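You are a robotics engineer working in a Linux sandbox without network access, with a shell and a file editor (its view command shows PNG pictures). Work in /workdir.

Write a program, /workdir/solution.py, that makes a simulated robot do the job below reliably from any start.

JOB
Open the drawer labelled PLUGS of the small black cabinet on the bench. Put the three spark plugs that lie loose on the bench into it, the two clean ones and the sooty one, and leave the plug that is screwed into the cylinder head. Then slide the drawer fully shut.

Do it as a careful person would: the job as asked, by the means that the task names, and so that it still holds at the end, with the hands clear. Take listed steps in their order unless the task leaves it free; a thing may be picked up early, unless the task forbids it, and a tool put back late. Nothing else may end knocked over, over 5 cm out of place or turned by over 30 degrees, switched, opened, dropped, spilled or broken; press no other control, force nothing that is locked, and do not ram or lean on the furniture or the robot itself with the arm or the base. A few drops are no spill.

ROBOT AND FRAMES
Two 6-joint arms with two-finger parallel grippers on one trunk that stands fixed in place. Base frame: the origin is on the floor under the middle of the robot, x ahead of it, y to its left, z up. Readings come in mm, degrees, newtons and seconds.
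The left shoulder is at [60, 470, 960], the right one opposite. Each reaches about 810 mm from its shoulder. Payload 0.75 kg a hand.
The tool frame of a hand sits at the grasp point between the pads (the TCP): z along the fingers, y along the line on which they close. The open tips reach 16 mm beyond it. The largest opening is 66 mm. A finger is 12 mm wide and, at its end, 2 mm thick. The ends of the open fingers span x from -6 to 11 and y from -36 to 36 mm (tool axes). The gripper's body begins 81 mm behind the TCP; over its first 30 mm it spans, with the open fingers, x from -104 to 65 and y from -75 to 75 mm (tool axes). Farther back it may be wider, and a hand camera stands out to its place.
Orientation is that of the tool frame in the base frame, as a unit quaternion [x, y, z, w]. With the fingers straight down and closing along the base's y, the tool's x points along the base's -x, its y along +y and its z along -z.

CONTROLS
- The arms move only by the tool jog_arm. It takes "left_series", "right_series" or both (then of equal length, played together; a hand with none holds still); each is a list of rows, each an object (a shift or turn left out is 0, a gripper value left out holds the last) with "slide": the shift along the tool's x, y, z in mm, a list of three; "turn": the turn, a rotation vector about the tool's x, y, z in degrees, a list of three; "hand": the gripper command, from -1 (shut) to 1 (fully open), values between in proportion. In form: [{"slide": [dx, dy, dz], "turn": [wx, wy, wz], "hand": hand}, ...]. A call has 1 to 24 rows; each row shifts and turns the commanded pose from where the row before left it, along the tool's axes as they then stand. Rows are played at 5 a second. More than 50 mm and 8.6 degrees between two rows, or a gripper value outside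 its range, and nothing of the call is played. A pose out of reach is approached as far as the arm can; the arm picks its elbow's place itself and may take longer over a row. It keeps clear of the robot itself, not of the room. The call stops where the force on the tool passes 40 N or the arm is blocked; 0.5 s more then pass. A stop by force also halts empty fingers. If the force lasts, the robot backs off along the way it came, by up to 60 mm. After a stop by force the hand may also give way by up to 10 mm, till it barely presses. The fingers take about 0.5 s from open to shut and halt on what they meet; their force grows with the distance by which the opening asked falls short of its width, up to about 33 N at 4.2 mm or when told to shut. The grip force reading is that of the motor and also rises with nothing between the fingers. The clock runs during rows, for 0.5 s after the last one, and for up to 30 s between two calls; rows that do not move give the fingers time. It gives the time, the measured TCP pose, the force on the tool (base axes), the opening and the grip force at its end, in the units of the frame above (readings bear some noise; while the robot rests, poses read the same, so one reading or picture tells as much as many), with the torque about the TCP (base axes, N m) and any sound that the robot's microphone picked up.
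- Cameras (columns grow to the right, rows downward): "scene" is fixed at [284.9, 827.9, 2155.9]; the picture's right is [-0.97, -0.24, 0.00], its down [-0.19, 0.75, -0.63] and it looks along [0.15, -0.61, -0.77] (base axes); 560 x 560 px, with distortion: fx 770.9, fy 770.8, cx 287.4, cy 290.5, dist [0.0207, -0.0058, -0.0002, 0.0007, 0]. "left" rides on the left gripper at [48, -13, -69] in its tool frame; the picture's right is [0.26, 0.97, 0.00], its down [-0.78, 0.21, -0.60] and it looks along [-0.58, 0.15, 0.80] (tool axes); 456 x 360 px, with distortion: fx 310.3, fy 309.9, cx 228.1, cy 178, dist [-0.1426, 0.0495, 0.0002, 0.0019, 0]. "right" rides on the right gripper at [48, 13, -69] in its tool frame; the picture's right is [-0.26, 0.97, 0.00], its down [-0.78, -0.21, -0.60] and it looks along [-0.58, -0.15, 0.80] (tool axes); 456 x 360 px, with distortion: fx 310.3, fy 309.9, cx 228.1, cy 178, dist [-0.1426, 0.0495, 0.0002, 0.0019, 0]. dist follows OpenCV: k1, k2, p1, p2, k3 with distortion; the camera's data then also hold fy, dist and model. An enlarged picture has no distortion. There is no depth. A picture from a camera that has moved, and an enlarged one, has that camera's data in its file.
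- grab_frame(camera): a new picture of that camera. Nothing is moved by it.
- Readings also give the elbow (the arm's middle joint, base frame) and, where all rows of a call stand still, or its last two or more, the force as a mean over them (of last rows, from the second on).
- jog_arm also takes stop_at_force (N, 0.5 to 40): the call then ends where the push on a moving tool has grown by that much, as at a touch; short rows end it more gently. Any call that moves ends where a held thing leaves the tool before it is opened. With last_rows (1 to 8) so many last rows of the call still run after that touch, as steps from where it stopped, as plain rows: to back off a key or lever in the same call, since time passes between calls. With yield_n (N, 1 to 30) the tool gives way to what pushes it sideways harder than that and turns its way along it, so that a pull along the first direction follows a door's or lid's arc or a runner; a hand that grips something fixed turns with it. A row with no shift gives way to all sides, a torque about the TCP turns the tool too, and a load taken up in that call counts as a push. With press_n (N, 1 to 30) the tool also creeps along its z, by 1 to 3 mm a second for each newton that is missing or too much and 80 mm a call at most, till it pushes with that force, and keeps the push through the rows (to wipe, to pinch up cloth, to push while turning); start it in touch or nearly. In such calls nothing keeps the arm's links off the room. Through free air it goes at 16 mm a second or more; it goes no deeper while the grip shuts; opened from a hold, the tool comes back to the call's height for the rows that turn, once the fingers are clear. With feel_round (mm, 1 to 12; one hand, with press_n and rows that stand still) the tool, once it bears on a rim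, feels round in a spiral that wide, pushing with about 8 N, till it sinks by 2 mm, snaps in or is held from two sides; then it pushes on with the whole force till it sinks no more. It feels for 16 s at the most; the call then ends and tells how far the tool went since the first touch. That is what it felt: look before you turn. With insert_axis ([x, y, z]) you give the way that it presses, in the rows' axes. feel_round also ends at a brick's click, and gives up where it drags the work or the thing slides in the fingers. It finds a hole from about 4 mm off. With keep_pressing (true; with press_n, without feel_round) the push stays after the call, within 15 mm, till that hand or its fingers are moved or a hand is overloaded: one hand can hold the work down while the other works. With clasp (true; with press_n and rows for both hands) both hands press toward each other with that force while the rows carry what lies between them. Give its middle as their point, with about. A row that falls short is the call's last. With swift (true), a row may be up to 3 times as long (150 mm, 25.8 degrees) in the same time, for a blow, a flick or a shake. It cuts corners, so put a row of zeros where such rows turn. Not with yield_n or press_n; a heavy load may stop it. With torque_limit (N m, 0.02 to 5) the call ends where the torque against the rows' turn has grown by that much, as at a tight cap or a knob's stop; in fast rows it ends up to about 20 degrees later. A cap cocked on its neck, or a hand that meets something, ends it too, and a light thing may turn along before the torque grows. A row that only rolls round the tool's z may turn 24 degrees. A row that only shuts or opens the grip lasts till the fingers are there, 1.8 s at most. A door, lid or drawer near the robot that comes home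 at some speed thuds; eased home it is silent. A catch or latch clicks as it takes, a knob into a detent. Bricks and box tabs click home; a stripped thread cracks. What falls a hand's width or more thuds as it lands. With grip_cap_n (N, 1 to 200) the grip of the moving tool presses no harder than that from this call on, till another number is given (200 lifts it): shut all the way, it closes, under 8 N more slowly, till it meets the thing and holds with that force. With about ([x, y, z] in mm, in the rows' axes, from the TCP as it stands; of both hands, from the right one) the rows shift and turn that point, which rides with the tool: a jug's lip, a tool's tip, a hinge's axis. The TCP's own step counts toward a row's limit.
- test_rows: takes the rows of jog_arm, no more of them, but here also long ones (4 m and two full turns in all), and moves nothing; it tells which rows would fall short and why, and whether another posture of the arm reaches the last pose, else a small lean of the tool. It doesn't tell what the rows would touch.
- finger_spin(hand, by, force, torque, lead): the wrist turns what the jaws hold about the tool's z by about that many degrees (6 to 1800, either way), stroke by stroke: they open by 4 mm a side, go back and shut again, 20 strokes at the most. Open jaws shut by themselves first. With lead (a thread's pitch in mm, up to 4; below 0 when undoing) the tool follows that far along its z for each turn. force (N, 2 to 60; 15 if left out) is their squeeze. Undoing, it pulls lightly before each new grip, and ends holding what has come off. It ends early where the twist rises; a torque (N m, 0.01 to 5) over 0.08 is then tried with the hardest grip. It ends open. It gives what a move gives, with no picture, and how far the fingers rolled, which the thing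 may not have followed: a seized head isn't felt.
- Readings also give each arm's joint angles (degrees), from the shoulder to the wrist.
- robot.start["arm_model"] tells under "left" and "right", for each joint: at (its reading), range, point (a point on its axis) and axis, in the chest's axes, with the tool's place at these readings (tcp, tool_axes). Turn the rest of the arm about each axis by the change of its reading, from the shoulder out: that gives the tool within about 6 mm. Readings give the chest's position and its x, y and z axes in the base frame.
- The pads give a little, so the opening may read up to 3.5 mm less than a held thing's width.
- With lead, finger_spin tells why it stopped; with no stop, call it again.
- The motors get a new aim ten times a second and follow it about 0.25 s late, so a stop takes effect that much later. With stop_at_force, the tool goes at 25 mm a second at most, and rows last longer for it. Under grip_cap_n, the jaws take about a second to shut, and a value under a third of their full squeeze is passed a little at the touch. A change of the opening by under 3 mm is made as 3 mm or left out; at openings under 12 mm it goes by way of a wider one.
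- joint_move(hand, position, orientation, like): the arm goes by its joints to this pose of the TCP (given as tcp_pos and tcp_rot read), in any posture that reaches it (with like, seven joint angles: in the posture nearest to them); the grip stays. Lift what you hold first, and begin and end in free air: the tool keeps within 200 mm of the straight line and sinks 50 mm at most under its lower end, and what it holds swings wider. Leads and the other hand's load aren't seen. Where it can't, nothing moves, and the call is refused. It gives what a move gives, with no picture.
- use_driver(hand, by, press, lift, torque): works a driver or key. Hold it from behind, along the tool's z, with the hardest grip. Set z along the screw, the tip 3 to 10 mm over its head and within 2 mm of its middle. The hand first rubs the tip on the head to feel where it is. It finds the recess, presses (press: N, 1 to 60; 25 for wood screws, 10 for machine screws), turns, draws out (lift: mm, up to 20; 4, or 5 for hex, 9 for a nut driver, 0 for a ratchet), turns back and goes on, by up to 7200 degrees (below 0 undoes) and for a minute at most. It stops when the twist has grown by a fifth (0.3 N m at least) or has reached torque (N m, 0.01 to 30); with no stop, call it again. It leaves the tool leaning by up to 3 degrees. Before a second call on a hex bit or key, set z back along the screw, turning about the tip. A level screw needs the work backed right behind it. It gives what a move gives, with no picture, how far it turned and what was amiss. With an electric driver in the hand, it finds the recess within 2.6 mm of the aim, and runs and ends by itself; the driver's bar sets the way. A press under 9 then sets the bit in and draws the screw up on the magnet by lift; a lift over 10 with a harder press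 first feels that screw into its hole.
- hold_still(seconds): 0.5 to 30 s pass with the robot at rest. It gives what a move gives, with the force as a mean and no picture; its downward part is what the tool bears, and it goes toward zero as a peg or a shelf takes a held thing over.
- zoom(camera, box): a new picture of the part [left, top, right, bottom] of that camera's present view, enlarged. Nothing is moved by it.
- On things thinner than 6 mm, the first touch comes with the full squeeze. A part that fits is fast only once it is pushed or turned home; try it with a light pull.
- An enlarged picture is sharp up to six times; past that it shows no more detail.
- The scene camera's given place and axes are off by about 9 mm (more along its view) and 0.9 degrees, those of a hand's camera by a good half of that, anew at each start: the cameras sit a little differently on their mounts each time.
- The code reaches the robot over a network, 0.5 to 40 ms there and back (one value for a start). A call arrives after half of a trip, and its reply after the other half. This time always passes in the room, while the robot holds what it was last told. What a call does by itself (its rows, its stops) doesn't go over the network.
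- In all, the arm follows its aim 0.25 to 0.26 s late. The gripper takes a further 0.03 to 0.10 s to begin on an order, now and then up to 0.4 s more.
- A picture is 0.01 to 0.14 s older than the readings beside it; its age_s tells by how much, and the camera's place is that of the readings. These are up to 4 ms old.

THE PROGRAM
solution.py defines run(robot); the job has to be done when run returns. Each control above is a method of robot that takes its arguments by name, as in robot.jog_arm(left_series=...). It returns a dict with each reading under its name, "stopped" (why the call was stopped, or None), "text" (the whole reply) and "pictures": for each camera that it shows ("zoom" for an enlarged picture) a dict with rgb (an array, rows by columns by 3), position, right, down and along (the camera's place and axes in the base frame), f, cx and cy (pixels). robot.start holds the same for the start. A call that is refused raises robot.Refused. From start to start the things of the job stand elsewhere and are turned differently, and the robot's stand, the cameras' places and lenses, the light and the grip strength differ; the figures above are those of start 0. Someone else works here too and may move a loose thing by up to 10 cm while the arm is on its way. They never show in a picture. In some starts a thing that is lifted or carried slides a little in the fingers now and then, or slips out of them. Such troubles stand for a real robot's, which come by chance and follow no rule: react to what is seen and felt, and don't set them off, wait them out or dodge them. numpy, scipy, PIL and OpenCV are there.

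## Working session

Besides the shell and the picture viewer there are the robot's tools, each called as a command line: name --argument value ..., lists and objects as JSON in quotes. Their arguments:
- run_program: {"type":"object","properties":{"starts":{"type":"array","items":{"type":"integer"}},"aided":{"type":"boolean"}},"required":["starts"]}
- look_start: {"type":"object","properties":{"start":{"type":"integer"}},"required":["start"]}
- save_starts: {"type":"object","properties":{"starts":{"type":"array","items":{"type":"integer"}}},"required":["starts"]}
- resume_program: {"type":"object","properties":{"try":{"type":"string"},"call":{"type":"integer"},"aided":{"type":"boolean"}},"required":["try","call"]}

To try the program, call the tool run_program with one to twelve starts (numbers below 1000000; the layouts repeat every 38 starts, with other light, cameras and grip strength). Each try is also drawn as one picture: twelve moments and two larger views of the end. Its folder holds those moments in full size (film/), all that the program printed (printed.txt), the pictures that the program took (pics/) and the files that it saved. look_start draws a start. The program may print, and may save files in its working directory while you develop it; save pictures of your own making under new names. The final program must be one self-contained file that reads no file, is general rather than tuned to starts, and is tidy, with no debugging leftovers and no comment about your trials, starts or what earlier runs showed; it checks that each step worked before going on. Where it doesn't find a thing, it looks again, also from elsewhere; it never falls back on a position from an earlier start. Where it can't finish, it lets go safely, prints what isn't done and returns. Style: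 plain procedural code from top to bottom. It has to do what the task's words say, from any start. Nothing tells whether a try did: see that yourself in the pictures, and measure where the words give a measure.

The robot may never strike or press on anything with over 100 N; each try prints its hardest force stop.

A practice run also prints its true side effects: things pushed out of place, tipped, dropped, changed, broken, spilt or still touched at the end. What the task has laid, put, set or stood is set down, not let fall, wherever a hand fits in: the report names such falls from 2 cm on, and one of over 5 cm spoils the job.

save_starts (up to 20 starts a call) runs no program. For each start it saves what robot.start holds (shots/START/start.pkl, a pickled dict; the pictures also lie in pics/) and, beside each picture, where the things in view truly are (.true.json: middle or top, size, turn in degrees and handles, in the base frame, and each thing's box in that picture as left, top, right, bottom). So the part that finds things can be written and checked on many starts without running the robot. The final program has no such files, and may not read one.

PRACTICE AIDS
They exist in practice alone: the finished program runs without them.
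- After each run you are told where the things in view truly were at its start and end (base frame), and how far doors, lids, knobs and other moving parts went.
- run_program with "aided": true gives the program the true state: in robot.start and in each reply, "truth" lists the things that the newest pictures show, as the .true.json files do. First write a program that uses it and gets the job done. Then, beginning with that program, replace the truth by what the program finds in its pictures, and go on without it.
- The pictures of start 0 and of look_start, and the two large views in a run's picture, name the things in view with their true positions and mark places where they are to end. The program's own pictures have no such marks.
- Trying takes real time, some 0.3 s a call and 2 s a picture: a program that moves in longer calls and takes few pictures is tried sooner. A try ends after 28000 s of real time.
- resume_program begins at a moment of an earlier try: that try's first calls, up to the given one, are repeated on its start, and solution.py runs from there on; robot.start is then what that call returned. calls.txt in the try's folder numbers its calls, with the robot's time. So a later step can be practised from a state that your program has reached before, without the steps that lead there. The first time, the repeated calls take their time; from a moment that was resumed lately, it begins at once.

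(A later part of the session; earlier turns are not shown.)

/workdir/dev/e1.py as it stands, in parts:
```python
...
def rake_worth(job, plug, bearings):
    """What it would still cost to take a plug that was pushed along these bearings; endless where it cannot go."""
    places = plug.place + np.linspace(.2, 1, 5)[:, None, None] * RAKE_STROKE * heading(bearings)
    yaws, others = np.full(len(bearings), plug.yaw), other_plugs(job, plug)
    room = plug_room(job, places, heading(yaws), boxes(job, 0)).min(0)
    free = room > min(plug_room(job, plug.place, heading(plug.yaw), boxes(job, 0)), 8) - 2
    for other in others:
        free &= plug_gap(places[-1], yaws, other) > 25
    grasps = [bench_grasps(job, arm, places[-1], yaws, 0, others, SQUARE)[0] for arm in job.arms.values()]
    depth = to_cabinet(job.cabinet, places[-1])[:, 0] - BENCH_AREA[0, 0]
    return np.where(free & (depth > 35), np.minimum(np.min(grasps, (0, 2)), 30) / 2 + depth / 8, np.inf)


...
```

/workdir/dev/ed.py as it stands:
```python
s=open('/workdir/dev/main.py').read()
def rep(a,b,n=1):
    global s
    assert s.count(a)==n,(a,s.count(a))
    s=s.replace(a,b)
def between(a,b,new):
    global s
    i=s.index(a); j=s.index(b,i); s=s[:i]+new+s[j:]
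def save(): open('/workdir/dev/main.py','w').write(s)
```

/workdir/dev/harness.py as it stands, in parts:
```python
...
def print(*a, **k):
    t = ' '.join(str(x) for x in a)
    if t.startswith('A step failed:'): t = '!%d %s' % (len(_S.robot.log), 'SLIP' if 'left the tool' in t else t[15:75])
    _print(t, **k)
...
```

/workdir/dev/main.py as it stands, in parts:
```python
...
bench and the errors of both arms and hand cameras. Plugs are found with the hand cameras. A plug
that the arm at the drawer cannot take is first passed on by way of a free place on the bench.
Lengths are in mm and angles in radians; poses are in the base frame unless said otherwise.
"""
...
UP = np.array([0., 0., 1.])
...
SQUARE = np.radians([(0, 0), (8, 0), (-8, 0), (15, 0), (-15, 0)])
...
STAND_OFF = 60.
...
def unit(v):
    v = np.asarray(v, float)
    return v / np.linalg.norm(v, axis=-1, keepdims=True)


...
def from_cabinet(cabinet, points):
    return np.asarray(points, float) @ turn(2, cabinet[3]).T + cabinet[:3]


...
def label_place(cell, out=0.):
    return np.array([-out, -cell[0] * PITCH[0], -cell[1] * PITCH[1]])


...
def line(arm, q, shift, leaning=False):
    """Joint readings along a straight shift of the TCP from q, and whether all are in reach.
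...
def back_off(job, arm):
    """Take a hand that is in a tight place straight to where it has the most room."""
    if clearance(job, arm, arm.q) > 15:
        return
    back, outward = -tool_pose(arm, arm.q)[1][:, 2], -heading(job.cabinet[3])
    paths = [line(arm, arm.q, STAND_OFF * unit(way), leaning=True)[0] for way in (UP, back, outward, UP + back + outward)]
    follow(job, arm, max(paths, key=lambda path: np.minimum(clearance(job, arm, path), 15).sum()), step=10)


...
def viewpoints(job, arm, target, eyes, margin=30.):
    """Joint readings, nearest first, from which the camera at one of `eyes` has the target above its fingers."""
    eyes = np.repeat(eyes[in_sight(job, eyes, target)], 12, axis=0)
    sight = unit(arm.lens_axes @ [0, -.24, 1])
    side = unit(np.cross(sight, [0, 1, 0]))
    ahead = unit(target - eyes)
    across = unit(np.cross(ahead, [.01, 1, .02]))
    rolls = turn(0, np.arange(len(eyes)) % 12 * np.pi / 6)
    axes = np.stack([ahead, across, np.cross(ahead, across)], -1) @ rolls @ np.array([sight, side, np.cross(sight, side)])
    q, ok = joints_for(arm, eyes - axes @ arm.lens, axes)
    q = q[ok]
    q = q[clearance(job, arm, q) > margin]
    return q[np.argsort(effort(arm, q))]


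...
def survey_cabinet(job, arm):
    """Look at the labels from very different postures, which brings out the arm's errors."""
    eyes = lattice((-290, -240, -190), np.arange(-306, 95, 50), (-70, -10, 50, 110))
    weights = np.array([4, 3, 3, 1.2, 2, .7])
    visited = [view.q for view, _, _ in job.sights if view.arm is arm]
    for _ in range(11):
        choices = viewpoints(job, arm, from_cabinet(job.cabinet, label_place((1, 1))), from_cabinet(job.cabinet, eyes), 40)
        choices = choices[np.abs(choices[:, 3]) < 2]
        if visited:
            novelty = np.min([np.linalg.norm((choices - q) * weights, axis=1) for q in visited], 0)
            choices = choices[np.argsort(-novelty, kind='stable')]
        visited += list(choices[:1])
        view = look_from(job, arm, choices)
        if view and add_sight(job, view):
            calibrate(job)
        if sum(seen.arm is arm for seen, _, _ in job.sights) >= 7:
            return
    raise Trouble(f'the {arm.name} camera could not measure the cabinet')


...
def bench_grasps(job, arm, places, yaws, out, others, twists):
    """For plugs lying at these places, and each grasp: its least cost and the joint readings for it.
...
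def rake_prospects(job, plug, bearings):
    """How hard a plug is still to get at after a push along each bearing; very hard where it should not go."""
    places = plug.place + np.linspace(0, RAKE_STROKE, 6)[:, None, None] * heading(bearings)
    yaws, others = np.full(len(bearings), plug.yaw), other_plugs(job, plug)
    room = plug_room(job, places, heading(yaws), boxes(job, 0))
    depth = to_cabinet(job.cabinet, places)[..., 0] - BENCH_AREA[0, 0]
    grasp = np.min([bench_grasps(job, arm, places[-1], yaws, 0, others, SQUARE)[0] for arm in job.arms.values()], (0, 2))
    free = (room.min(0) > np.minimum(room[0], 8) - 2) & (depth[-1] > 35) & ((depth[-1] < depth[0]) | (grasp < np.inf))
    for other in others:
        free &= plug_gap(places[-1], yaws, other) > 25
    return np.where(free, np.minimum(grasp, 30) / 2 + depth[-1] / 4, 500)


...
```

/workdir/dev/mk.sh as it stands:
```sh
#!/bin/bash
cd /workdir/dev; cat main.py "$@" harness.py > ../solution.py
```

```bash
cd /workdir/dev; cat > e10.py <<'E'
exec(open('ed.py').read())
rep('''    paths = [line(arm, arm.q, STAND_OFF * unit(way), leaning=True)[0] for way in (UP, back, outward, UP + back + outward)]
''','''    ways = unit([UP, back, outward, UP + back + outward])
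    paths = [line(arm, arm.q, STAND_OFF * way, leaning=True)[0] for way in ways]
''')
rep('''    axes = np.stack([ahead, across, np.cross(ahead, across)], -1) @ rolls @ np.array([sight, side, np.cross(sight, side)])
''','''    in_room = np.stack([ahead, across, np.cross(ahead, across)], -1)
    axes = in_room @ rolls @ np.array([sight, side, np.cross(sight, side)])
''')
rep('''        choices = viewpoints(job, arm, from_cabinet(job.cabinet, label_place((1, 1))), from_cabinet(job.cabinet, eyes), 40)
''','''        middle = from_cabinet(job.cabinet, label_place((1, 1)))
        choices = viewpoints(job, arm, middle, from_cabinet(job.cabinet, eyes), 40)
''')
rep('''    grasp = np.min([bench_grasps(job, arm, places[-1], yaws, 0, others, SQUARE)[0] for arm in job.arms.values()], (0, 2))
''','''    grasps = [bench_grasps(job, arm, places[-1], yaws, 0, others, SQUARE)[0] for arm in job.arms.values()]
    grasp = np.min(grasps, (0, 2))
''')
rep('''that the arm at the drawer cannot take is first passed on by way of a free place on the bench.
''','''that the arm at the drawer cannot take is first passed on by way of a free place on the bench,
and one that no grasp reaches is raked into the open.
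''')
save()
E
python e10.py; ./mk.sh; cp main.py old/main_v4.py; python - <<'E'
import ast,re
src=open('/workdir/dev/main.py').read(); t=ast.parse(src)
names=[n.name for n in t.body if isinstance(n,(ast.FunctionDef,ast.ClassDef))]+[x.id for n in t.body if isinstance(n,ast.Assign) for x in n.targets]
print('unused:',[n for n in names if len(re.findall(r'\b'+n+r'\b',src))<2])
for f in ast.walk(t):
    if isinstance(f,ast.FunctionDef):
        st={n.id for n in ast.walk(f) if isinstance(n,ast.Name) and isinstance(n.ctx,ast.Store)}|{a.arg for a in f.args.args}
        ld={n.id for n in ast.walk(f) if isinstance(n,ast.Name) and isinstance(n.ctx,ast.Load)}
        if st-ld-{'_'}: print(f.name,'unused',st-ld-{'_'})
        if st&set(names): print(f.name,'shadows',st&set(names))
E
```

```text
unused: ['run']
```

run_program --starts '[31,40,41,42,44,45,46,47,48,49,50,51]' --aided true

```text
start 31: the program ran to its end; ended at 452 s after 188 calls; force stops 0; side effects: none; picture: runs/027_start31/film.png
truly, at the start (base frame, mm): plugs drawer middle [645.0, 116.0, 1073.0], slid to 0.0 (shut 0.0, open 121.0); spark plug middle [484.0, -205.0, 930.0], turned 79.0 degrees; sooty spark plug middle [621.0, 383.0, 930.0], turned 113.0 degrees; spark plug middle [543.0, 235.0, 930.0], turned 121.0 degrees
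truly, at the end (base frame, mm): plugs drawer middle [650.0, 115.0, 1073.0], slid to -0.0 (shut 0.0, open 121.0)
truly, parts that move: plugs drawer slides from 0 (shut) to 121 (open) mm: 0 at the start, 0 to 119.5 on the way, -0 at the end; nuts drawer slides from 0 (shut) to 121 (open) mm: 0 at the start, 0 to 0 on the way, 0 at the end; needles drawer slides from 0 (shut) to 121 (open) mm: 0 at the start, 0 to 0 on the way, 0 at the end; fuses drawer slides from 0 (shut) to 121 (open) mm: 0 at the start, 0 to 0 on the way, 0 at the end; gaskets drawer slides from 0 (shut) to 121 (open) mm: 0 at the start, 0 to 0 on the way, 0 at the end; clips drawer slides from 0 (shut) to 121 (open) mm: 0 at the start, 0 to 0 on the way, 0 at the end; floats drawer slides from 0 (shut) to 121 (open) mm: 0 at the start, 0 to 0 on the way, 0 at the end; springs drawer slides from 0 (shut) to 121 (open) mm: 0 at the start, 0 to 0 on the way, 0 at the end
[ 579.  114. 1092.]
50 r [ -96 -334] 78 c34 [-106 -120] ok
out 118.5 [-0.  0.]
95 l [-104 -120] 0 c13 IN ok seen 1
118 l [ 49 254] 113 c13 IN ok seen 2
141 l [-25 107] 119 c18 IN ok seen 3
out 0.2 [ 6. -0.]

start 40: the program ran to its end; ended at 558 s after 236 calls; force stops 1, the hardest at 40 N; side effects: none; picture: runs/027_start40/film.png
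truly, at the start (base frame, mm): plugs drawer middle [645.0, -84.0, 1073.0], slid to 0.0 (shut 0.0, open 121.0); spark plug middle [463.0, -251.0, 930.0], turned -3.0 degrees; sooty spark plug middle [494.0, 256.0, 930.0], turned 107.0 degrees; spark plug middle [591.0, 30.0, 930.0], turned -36.0 degrees; nuts drawer middle [645.0, -296.0, 1073.0], slid to 0.0 (shut 0.0, open 121.0); needles drawer middle [645.0, -295.0, 1009.0], slid to 0.0 (shut 0.0, open 121.0); nut middle [687.0, -315.0, 1067.0], turned -86.0 degrees; nut middle [687.0, -280.0, 1067.0], turned -91.0 degrees; gaskets drawer middle [645.0, -295.0, 945.0], slid to 0.0 (shut 0.0, open 121.0); screwdriver middle [690.0, 426.0, 931.0], turned -90.0 degrees
truly, at the end (base frame, mm): plugs drawer middle [652.0, -81.0, 1073.0], slid to 0.0 (shut 0.0, open 121.0); sooty spark plug middle [638.0, -58.0, 1072.0], turned 23.0 degrees; nuts drawer middle [647.0, -293.0, 1073.0], slid to 0.0 (shut 0.0, open 121.0); needles drawer middle [647.0, -293.0, 1009.0], slid to 0.0 (shut 0.0, open 121.0); gaskets drawer middle [647.0, -293.0, 945.0], slid to 0.0 (shut 0.0, open 121.0); nut middle [690.0, -279.0, 1067.0], turned -92.0 degrees
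truly, parts that move: plugs drawer slides from 0 (shut) to 121 (open) mm: 0 at the start, 0 to 119.5 on the way, 0 at the end; nuts drawer slides from 0 (shut) to 121 (open) mm: 0 at the start, 0 to 0 on the way, 0 at the end; needles drawer slides from 0 (shut) to 121 (open) mm: 0 at the start, 0 to 0 on the way, 0 at the end; gaskets drawer slides from 0 (shut) to 121 (open) mm: 0 at the start, 0 to 0 on the way, 0 at the end; fuses drawer slides from 0 (shut) to 121 (open) mm: 0 at the start, 0 to 0 on the way, 0 at the end; springs drawer slides from 0 (shut) to 121 (open) mm: 0 at the start, 0 to 0 on the way, 0 at the end; jets drawer slides from 0 (shut) to 121 (open) mm: 0 at the start, 0 to 0 on the way, 0 at the end; clips drawer slides from 0 (shut) to 121 (open) mm: 0 at the start, 0 to 0 on the way, 0 at the end
[ 573.  -85. 1094.]
47 l [  6 123] 319 c45 [-106  120] !55 the fingers missed the ceramic
62 l [  7 120] 326 c46 [-106  120] ok
79 l [-78 326] 107 c62 [-84  40] ok
106 r [-85  36] 179 c29 [ -84 -280] ok
out 120.8 [1. 1.]
148 r [-111  117] 3 c21 IN [stop@154 in row 5 (right hand): the force on the tool passed ]
ok seen 1
172 r [-125 -169] 357 c13 IN ok seen 2
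194 r [ -85 -280] 181 c15 IN ok seen 3
out -0.2 [6. 3.]

start 41: the program ran to its end; ended at 408 s after 183 calls; force stops 0; side effects: none; picture: runs/027_start41/film.png
truly, at the start (base frame, mm): plugs drawer middle [645.0, -34.0, 1073.0], slid to 0.0 (shut 0.0, open 121.0); spark plug middle [508.0, -288.0, 930.0], turned -96.0 degrees; sooty spark plug middle [490.0, 78.0, 930.0], turned -48.0 degrees; spark plug middle [509.0, 163.0, 930.0], turned -172.0 degrees; nuts drawer middle [645.0, -246.0, 1073.0], slid to 0.0 (shut 0.0, open 121.0); needles drawer middle [645.0, -245.0, 1009.0], slid to 0.0 (shut 0.0, open 121.0); additive bottle cap middle [740.0, -480.0, 1129.0], turned -90.0 degrees
truly, at the end (base frame, mm): plugs drawer middle [650.0, -33.0, 1073.0], slid to 0.0 (shut 0.0, open 121.0); spark plug middle [643.0, -50.0, 1072.0], turned -2.0 degrees; sooty spark plug middle [686.0, -29.0, 1072.0], turned -21.0 degrees; spark plug middle [634.0, -29.0, 1072.0], turned -15.0 degrees; nuts drawer middle [647.0, -244.0, 1073.0], slid to 0.0 (shut 0.0, open 121.0); additive bottle cap middle [740.0, -480.0, 1129.0], turned -90.0 degrees; needles drawer middle [647.0, -244.0, 1009.0], slid to 0.0 (shut 0.0, open 121.0)
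truly, parts that move: plugs drawer slides from 0 (shut) to 121 (open) mm: 0 at the start, 0 to 119.1 on the way, 0 at the end; nuts drawer slides from 0 (shut) to 121 (open) mm: 0 at the start, 0 to 0 on the way, 0 at the end; needles drawer slides from 0 (shut) to 121 (open) mm: 0 at the start, 0 to 0 on the way, 0 at the end; fuses drawer slides from 0 (shut) to 121 (open) mm: 0 at the start, 0 to 0 on the way, 0 at the end; clips drawer slides from 0 (shut) to 121 (open) mm: 0 at the start, 0 to 0 on the way, 0 at the end; springs drawer slides from 0 (shut) to 121 (open) mm: 0 at the start, 0 to 0 on the way, -0 at the end; floats drawer slides from 0 (shut) to 121 (open) mm: 0 at the start, 0 to 0 on the way, 0 at the end; gaskets drawer slides from 0 (shut) to 121 (open) mm: 0 at the start, 0 to 0 on the way, 0 at the end
[ 576.  -33. 1092.]
out 118.0 [-1. -1.]
79 l [-53 203] 192 c32 IN ok seen 1
115 l [-93 123] 313 c38 IN ok seen 2
139 r [ -69 -240] 266 c31 IN ok seen 3
out 0.0 [5. 1.]

start 42: the program ran to its end; ended at 679 s after 293 calls; force stops 0; side effects: none; picture: runs/027_start42/film.png
truly, at the start (base frame, mm): plugs drawer middle [695.0, -84.0, 1073.0], slid to 0.0 (shut 0.0, open 121.0); spark plug middle [550.0, -328.0, 930.0], turned 118.0 degrees; sooty spark plug middle [639.0, 278.0, 930.0], turned 177.0 degrees; spark plug middle [527.0, 169.0, 930.0], turned -176.0 degrees; nuts drawer middle [695.0, -296.0, 1073.0], slid to 0.0 (shut 0.0, open 121.0)
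truly, at the end (base frame, mm): plugs drawer middle [701.0, -84.0, 1073.0], slid to 0.0 (shut 0.0, open 121.0); sooty spark plug middle [701.0, -99.0, 1072.0], turned 45.0 degrees; nuts drawer middle [698.0, -296.0, 1073.0], slid to 0.0 (shut 0.0, open 121.0)
truly, parts that move: plugs drawer slides from 0 (shut) to 121 (open) mm: 0 at the start, 0 to 120.1 on the way, 0 at the end; nuts drawer slides from 0 (shut) to 121 (open) mm: 0 at the start, 0 to 0 on the way, 0 at the end; fuses drawer slides from 0 (shut) to 121 (open) mm: 0 at the start, 0 to 0 on the way, 0 at the end; clips drawer slides from 0 (shut) to 121 (open) mm: 0 at the start, 0 to 0 on the way, 0 at the end; springs drawer slides from 0 (shut) to 121 (open) mm: 0 at the start, 0 to 0 on the way, 0 at the end; needles drawer slides from 0 (shut) to 121 (open) mm: 0 at the start, 0 to 0 on the way, 0 at the end; floats drawer slides from 0 (shut) to 121 (open) mm: 0 at the start, 0 to 0 on the way, 0 at the end; jets drawer slides from 0 (shut) to 121 (open) mm: 0 at the start, 0 to 0 on the way, 0 at the end
[ 632.  -87. 1092.]
46 l [-88 257] 190 c58 [-85 164] ok
63 r [-84 160] 197 c46 [ -60 -396] ok
82 l [ 26 362] 179 c66 [-85 164] ok
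101 r [-84 161] 200 c48 [ -85 -124] ok
out 120.0 [-1. -1.]
141 r [ -72 -256] 116 c22 IN ok seen 0
162 r [ -83 -123] 157 c20 IN !173 SLIP
182 r [ -84 -123] 161 c20 IN !191 SLIP
198 r [-74 -85] 158 c38 [ -85 -243] ok
215 r [ -59 -395] 204 c13 IN ok seen 1
246 r [ -84 -245] 156 c18 IN ok seen 3
out 0.0 [6. 1.]

start 44: the program ran to its end; ended at 452 s after 192 calls; force stops 0; side effects: none; picture: runs/027_start44/film.png
truly, at the start (base frame, mm): plugs drawer middle [645.0, 116.0, 1073.0], slid to 0.0 (shut 0.0, open 121.0); spark plug middle [590.0, -256.0, 930.0], turned -5.0 degrees; sooty spark plug middle [587.0, 313.0, 930.0], turned 84.0 degrees; spark plug middle [454.0, 328.0, 930.0], turned -125.0 degrees
truly, at the end (base frame, mm): plugs drawer middle [653.0, 114.0, 1073.0], slid to 0.0 (shut 0.0, open 121.0)
truly, parts that move: plugs drawer slides from 0 (shut) to 121 (open) mm: 0 at the start, 0 to 120.9 on the way, 0 at the end; nuts drawer slides from 0 (shut) to 121 (open) mm: -0 at the start, -0 to -0 on the way, 0 at the end; needles drawer slides from 0 (shut) to 121 (open) mm: 0 at the start, 0 to 0 on the way, 0 at the end; fuses drawer slides from 0 (shut) to 121 (open) mm: 0 at the start, 0 to 0 on the way, 0 at the end; gaskets drawer slides from 0 (shut) to 121 (open) mm: 0 at the start, 0 to 0 on the way, 0 at the end; clips drawer slides from 0 (shut) to 121 (open) mm: 0 at the start, 0 to 0 on the way, 0 at the end; floats drawer slides from 0 (shut) to 121 (open) mm: 0 at the start, 0 to 0 on the way, 0 at the end; springs drawer slides from 0 (shut) to 121 (open) mm: 0 at the start, 0 to 0 on the way, 0 at the end
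[ 576.  119. 1095.]
60 r [   5 -372] 356 c35 [-106 -120] ok
out 120.6 [1. 0.]
101 l [-111 -119] 357 c11 IN ok seen 1
120 l [  7 184] 84 c12 IN ok seen 2
146 l [-118  222] 238 c13 IN ok seen 3
out -0.1 [ 8. -1.]

start 45: the program ran to its end; ended at 578 s after 237 calls; force stops 0; side effects: none; picture: runs/027_start45/film.png
truly, at the start (base frame, mm): plugs drawer middle [645.0, -84.0, 1073.0], slid to 0.0 (shut 0.0, open 121.0); spark plug middle [489.0, -302.0, 930.0], turned -62.0 degrees; sooty spark plug middle [464.0, 130.0, 930.0], turned -10.0 degrees; spark plug middle [634.0, 154.0, 930.0], turned 84.0 degrees; nuts drawer middle [645.0, -296.0, 1073.0], slid to -0.0 (shut 0.0, open 121.0); needles drawer middle [645.0, -295.0, 1009.0], slid to 0.0 (shut 0.0, open 121.0); gaskets drawer middle [645.0, -295.0, 945.0], slid to 0.0 (shut 0.0, open 121.0); additive bottle cap middle [740.0, -530.0, 1129.0], turned -90.0 degrees
truly, at the end (base frame, mm): plugs drawer middle [653.0, -84.0, 1073.0], slid to 0.0 (shut 0.0, open 121.0); spark plug middle [646.0, -106.0, 1072.0], turned -14.0 degrees; nuts drawer middle [649.0, -296.0, 1073.0], slid to 0.0 (shut 0.0, open 121.0); needles drawer middle [649.0, -296.0, 1009.0], slid to 0.0 (shut 0.0, open 121.0); additive bottle cap middle [740.0, -530.0, 1129.0], turned -90.0 degrees; gaskets drawer middle [649.0, -296.0, 945.0], slid to 0.0 (shut 0.0, open 121.0)
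truly, parts that move: plugs drawer slides from 0 (shut) to 121 (open) mm: 0 at the start, 0 to 120.2 on the way, 0 at the end; nuts drawer slides from 0 (shut) to 121 (open) mm: -0 at the start, -0 to -0 on the way, 0 at the end; needles drawer slides from 0 (shut) to 121 (open) mm: 0 at the start, 0 to 0 on the way, 0 at the end; gaskets drawer slides from 0 (shut) to 121 (open) mm: 0 at the start, 0 to 0 on the way, 0 at the end; fuses drawer slides from 0 (shut) to 121 (open) mm: 0 at the start, 0 to 0 on the way, 0 at the end; clips drawer slides from 0 (shut) to 121 (open) mm: 0 at the start, 0 to 0 on the way, 0 at the end; springs drawer slides from 0 (shut) to 121 (open) mm: 0 at the start, 0 to 0 on the way, 0 at the end; floats drawer slides from 0 (shut) to 121 (open) mm: 0 at the start, 0 to 0 on the way, 0 at the end
[ 575.  -79. 1095.]
47 l [-125  215] 350 c47 [-85 164] ok
70 r [-83 161] 201 c36 [ -60 -356] ok
88 l [ 54 225] 81 c70 [-84  80] ok
113 r [-81  78] 178 c43 [-85 -76] ok
out 120.5 [-1.  0.]
150 r [-84 -78] 198 c22 IN ok seen 1
173 r [ -93 -208] 300 c9 IN ok seen 2
193 r [ -60 -355] 204 c15 IN ok seen 3
out 0.0 [8. 2.]

start 46: the program ran to its end; ended at 439 s after 189 calls; force stops 0; side effects: none; picture: runs/027_start46/film.png
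truly, at the start (base frame, mm): plugs drawer middle [645.0, 116.0, 1073.0], slid to 0.0 (shut 0.0, open 121.0); spark plug middle [518.0, -222.0, 930.0], turned -64.0 degrees; sooty spark plug middle [576.0, 372.0, 930.0], turned 123.0 degrees; spark plug middle [595.0, 257.0, 930.0], turned 23.0 degrees
truly, at the end (base frame, mm): plugs drawer middle [652.0, 116.0, 1073.0], slid to 0.0 (shut 0.0, open 121.0); spark plug middle [679.0, 117.0, 1072.0], turned 132.0 degrees
truly, parts that move: plugs drawer slides from 0 (shut) to 121 (open) mm: 0 at the start, 0 to 120.9 on the way, 0 at the end; nuts drawer slides from 0 (shut) to 121 (open) mm: 0 at the start, 0 to 0 on the way, 0 at the end; fuses drawer slides from 0 (shut) to 121 (open) mm: 0 at the start, 0 to 0 on the way, 0 at the end; springs drawer slides from 0 (shut) to 121 (open) mm: 0 at the start, 0 to 0 on the way, 0 at the end; needles drawer slides from 0 (shut) to 121 (open) mm: 0 at the start, 0 to 0 on the way, 0 at the end; gaskets drawer slides from 0 (shut) to 121 (open) mm: 0 at the start, 0 to 0 on the way, 0 at the end; clips drawer slides from 0 (shut) to 121 (open) mm: 0 at the start, 0 to 0 on the way, 0 at the end; floats drawer slides from 0 (shut) to 121 (open) mm: 0 at the start, 0 to 0 on the way, 0 at the end
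[ 580.  114. 1096.]
50 r [ -63 -328] 294 c40 [ -84 -120] ok
out 121.3 [0. 0.]
92 l [ -85 -121] 181 c16 IN ok seen 1
119 l [  7 136] 20 c12 IN ok seen 2
144 l [  8 245] 121 c13 IN ok seen 3
out 0.2 [7. 0.]

start 47: the program ran to its end; ended at 453 s after 191 calls; force stops 1, the hardest at 40 N; side effects: none; picture: runs/027_start47/film.png
truly, at the start (base frame, mm): plugs drawer middle [645.0, 116.0, 1073.0], slid to 0.0 (shut 0.0, open 121.0); spark plug middle [465.0, -191.0, 930.0], turned -111.0 degrees; sooty spark plug middle [566.0, 417.0, 930.0], turned 148.0 degrees; spark plug middle [601.0, 323.0, 930.0], turned 163.0 degrees
truly, at the end (base frame, mm): plugs drawer middle [652.0, 113.0, 1073.0], slid to 0.0 (shut 0.0, open 121.0); spark plug middle [674.0, 116.0, 1072.0], turned 122.0 degrees
truly, parts that move: plugs drawer slides from 0 (shut) to 121 (open) mm: 0 at the start, 0 to 120 on the way, 0 at the end; nuts drawer slides from 0 (shut) to 121 (open) mm: 0 at the start, 0 to 0 on the way, 0 at the end; needles drawer slides from 0 (shut) to 121 (open) mm: 0 at the start, 0 to 0 on the way, 0 at the end; fuses drawer slides from 0 (shut) to 121 (open) mm: 0 at the start, 0 to 0 on the way, 0 at the end; gaskets drawer slides from 0 (shut) to 121 (open) mm: 0 at the start, 0 to 0 on the way, 0 at the end; clips drawer slides from 0 (shut) to 121 (open) mm: 0 at the start, 0 to 0 on the way, 0 at the end; floats drawer slides from 0 (shut) to 121 (open) mm: 0 at the start, 0 to 0 on the way, 0 at the end; springs drawer slides from 0 (shut) to 121 (open) mm: 0 at the start, 0 to 0 on the way, 0 at the end
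[ 580.  112. 1094.]
53 r [-108 -296] 250 c39 [ -84 -120] ok
out 120.1 [-0.  0.]
99 l [ -83 -122] 176 c16 IN [stop@110 in row 3 (left hand): the force on the tool passed i]
ok seen 1
124 l [ 37 201] 159 c15 IN ok seen 2
147 l [  2 295] 149 c11 IN ok seen 3
out 0.6 [ 6. -3.]

start 48: the program ran to its end; ended at 594 s after 256 calls; force stops 1, the hardest at 54 N; side effects: none; picture: runs/027_start48/film.png
truly, at the start (base frame, mm): plugs drawer middle [645.0, 116.0, 1073.0], slid to 0.0 (shut 0.0, open 121.0); spark plug middle [467.0, -251.0, 930.0], turned -114.0 degrees; sooty spark plug middle [658.0, 233.0, 930.0], turned -92.0 degrees; spark plug middle [598.0, 361.0, 930.0], turned -34.0 degrees
truly, at the end (base frame, mm): plugs drawer middle [652.0, 115.0, 1073.0], slid to 0.0 (shut 0.0, open 121.0); spark plug middle [673.0, 125.0, 1072.0], turned 121.0 degrees
truly, parts that move: plugs drawer slides from 0 (shut) to 121 (open) mm: 0 at the start, 0 to 120.9 on the way, 0 at the end; nuts drawer slides from 0 (shut) to 121 (open) mm: 0 at the start, 0 to 0 on the way, 0 at the end; needles drawer slides from 0 (shut) to 121 (open) mm: 0 at the start, 0 to 0 on the way, 0 at the end; fuses drawer slides from 0 (shut) to 121 (open) mm: 0 at the start, 0 to 0 on the way, 0 at the end; gaskets drawer slides from 0 (shut) to 121 (open) mm: 0 at the start, 0 to 0 on the way, 0 at the end; clips drawer slides from 0 (shut) to 121 (open) mm: 0 at the start, 0 to 0 on the way, 0 at the end; floats drawer slides from 0 (shut) to 121 (open) mm: 0 at the start, 0 to 0 on the way, 0 at the end; springs drawer slides from 0 (shut) to 121 (open) mm: 0 at the start, 0 to 0 on the way, 0 at the end
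[ 572.  123. 1092.]
63 r [-105 -357] 248 c34 [ -85 -204] ok
out 121.4 [-1. -0.]
107 l [ 83 129] 269 c29 IN !110 a plug is not where it was
117 l [ -82 -203] 160 c15 IN ok seen 1
140 l [ 12 253] 326 c7 IN ok seen 2
162 l [115 204] 276 c73 [-81 160] [stop@173 in row 5 (left hand): the force on the tool passed i]
!174 the left arm stopped in row 5 (left hand): the force on the 
181 l [102 196] 342 c36 [-81 160] ok
202 l [-79 163] 357 c7 IN ok seen 3
out 0.0 [ 7. -1.]

start 49: the program ran to its end; ended at 479 s after 206 calls; force stops 0; side effects: none; picture: runs/027_start49/film.png
truly, at the start (base frame, mm): plugs drawer middle [645.0, 116.0, 1073.0], slid to 0.0 (shut 0.0, open 121.0); spark plug middle [534.0, -201.0, 930.0], turned 62.0 degrees; sooty spark plug middle [671.0, 364.0, 930.0], turned 81.0 degrees; spark plug middle [596.0, 372.0, 930.0], turned 129.0 degrees
truly, at the end (base frame, mm): plugs drawer middle [648.0, 115.0, 1073.0], slid to 0.0 (shut 0.0, open 121.0)
truly, parts that move: plugs drawer slides from 0 (shut) to 121 (open) mm: 0 at the start, 0 to 120.9 on the way, 0 at the end; nuts drawer slides from 0 (shut) to 121 (open) mm: 0 at the start, 0 to 0 on the way, 0 at the end; needles drawer slides from 0 (shut) to 121 (open) mm: 0 at the start, 0 to 0 on the way, 0 at the end; fuses drawer slides from 0 (shut) to 121 (open) mm: 0 at the start, 0 to 0 on the way, 0 at the end; gaskets drawer slides from 0 (shut) to 121 (open) mm: 0 at the start, 0 to 0 on the way, 0 at the end; clips drawer slides from 0 (shut) to 121 (open) mm: 0 at the start, 0 to 0 on the way, 0 at the end; floats drawer slides from 0 (shut) to 121 (open) mm: 0 at the start, 0 to 0 on the way, 0 at the end; springs drawer slides from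 0 (shut) to 121 (open) mm: 0 at the start, 0 to 0 on the way, 0 at the end
[ 578.  109. 1093.]
52 r [ -50 -328] 59 c36 [-106 -120] !56 a plug is not where it was
62 r [ -82 -286] 61 c36 [-106 -120] ok
out 120.7 [-3.  0.]
108 l [ 98 234] 80 c35 IN ok seen 1
131 l [-107 -121] 2 c28 IN ok seen 2
161 l [ 32 244] 125 c11 IN ok seen 3
out 0.3 [ 3. -1.]

start 50: the program ran to its end; ended at 388 s after 176 calls; force stops 0; side effects: none; picture: runs/027_start50/film.png
truly, at the start (base frame, mm): plugs drawer middle [645.0, -34.0, 1073.0], slid to 0.0 (shut 0.0, open 121.0); spark plug middle [453.0, -323.0, 930.0], turned -77.0 degrees; sooty spark plug middle [459.0, 65.0, 930.0], turned -102.0 degrees; spark plug middle [503.0, 214.0, 930.0], turned 48.0 degrees; nuts drawer middle [645.0, -246.0, 1073.0], slid to 0.0 (shut 0.0, open 121.0); needles drawer middle [645.0, -245.0, 1009.0], slid to 0.0 (shut 0.0, open 121.0); additive bottle cap middle [740.0, -480.0, 1129.0], turned -90.0 degrees
truly, at the end (base frame, mm): plugs drawer middle [653.0, -33.0, 1073.0], slid to 0.0 (shut 0.0, open 121.0); spark plug middle [634.0, -51.0, 1072.0], turned -39.0 degrees; nuts drawer middle [649.0, -245.0, 1073.0], slid to 0.0 (shut 0.0, open 121.0); additive bottle cap middle [740.0, -480.0, 1129.0], turned -90.0 degrees; needles drawer middle [649.0, -245.0, 1009.0], slid to 0.0 (shut 0.0, open 121.0)
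truly, parts that move: plugs drawer slides from 0 (shut) to 121 (open) mm: 0 at the start, 0 to 120.9 on the way, 0 at the end; nuts drawer slides from 0 (shut) to 121 (open) mm: 0 at the start, 0 to 0 on the way, 0 at the end; needles drawer slides from 0 (shut) to 121 (open) mm: 0 at the start, 0 to 0 on the way, 0 at the end; fuses drawer slides from 0 (shut) to 121 (open) mm: 0 at the start, 0 to 0 on the way, 0 at the end; clips drawer slides from 0 (shut) to 121 (open) mm: 0 at the start, 0 to 0 on the way, 0 at the end; springs drawer slides from 0 (shut) to 121 (open) mm: 0 at the start, 0 to 0 on the way, 0 at the end; floats drawer slides from 0 (shut) to 121 (open) mm: 0 at the start, 0 to 0 on the way, 0 at the end; gaskets drawer slides from 0 (shut) to 121 (open) mm: 0 at the start, 0 to 0 on the way, 0 at the end
[ 577.  -35. 1093.]
out 120.6 [0. 0.]
71 l [-116  111] 258 c31 IN ok seen 1
100 l [-82 241] 44 c29 IN ok seen 2
122 r [-128 -278] 284 c18 IN ok seen 3
out 0.0 [9. 1.]

start 51: the program ran to its end; ended at 452 s after 193 calls; force stops 0; side effects: none; picture: runs/027_start51/film.png
truly, at the start (base frame, mm): plugs drawer middle [645.0, 116.0, 1073.0], slid to 0.0 (shut 0.0, open 121.0); spark plug middle [598.0, -193.0, 930.0], turned -12.0 degrees; sooty spark plug middle [509.0, 436.0, 930.0], turned -139.0 degrees; spark plug middle [603.0, 282.0, 930.0], turned 43.0 degrees
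truly, at the end (base frame, mm): plugs drawer middle [650.0, 117.0, 1073.0], slid to 0.0 (shut 0.0, open 121.0); sooty spark plug middle [675.0, 137.0, 1072.0], turned -21.0 degrees
truly, parts that move: plugs drawer slides from 0 (shut) to 121 (open) mm: 0 at the start, 0 to 119.5 on the way, 0 at the end; nuts drawer slides from 0 (shut) to 121 (open) mm: 0 at the start, 0 to 0 on the way, 0 at the end; needles drawer slides from 0 (shut) to 121 (open) mm: 0 at the start, 0 to 0 on the way, 0 at the end; fuses drawer slides from 0 (shut) to 121 (open) mm: 0 at the start, 0 to 0 on the way, 0 at the end; gaskets drawer slides from 0 (shut) to 121 (open) mm: 0 at the start, 0 to 0 on the way, 0 at the end; clips drawer slides from 0 (shut) to 121 (open) mm: 0 at the start, 0 to 0 on the way, 0 at the end; floats drawer slides from 0 (shut) to 121 (open) mm: 0 at the start, 0 to 0 on the way, 0 at the end; springs drawer slides from 0 (shut) to 121 (open) mm: 0 at the start, 0 to 0 on the way, 0 at the end
[ 576.  114. 1092.]
58 r [   9 -306] 348 c57 [-106 -120] ok
out 119.0 [-0.  1.]
102 l [-111 -124] 4 c13 IN ok seen 1
123 l [ 16 160] 36 c10 IN ok seen 2
148 l [-60 327] 222 c20 IN ok seen 3
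out 0.2 [4. 2.]
```

```bash
cd /workdir; ls; ls runs | tail -20; wc dev/main.py; cat dev/mk.sh
```

```text
dev
pics
runs
shots
solution.py
start0
tmp
026_start33
026_start34
026_start35
026_start36
026_start37
026_start38
026_start39
026_start43
027_start31
027_start40
027_start41
027_start42
027_start44
027_start45
027_start46
027_start47
027_start48
027_start49
027_start50
027_start51
 1501  9386 72585 dev/main.py
#!/bin/bash
cd /workdir/dev; cat main.py "$@" harness.py > ../solution.py
```

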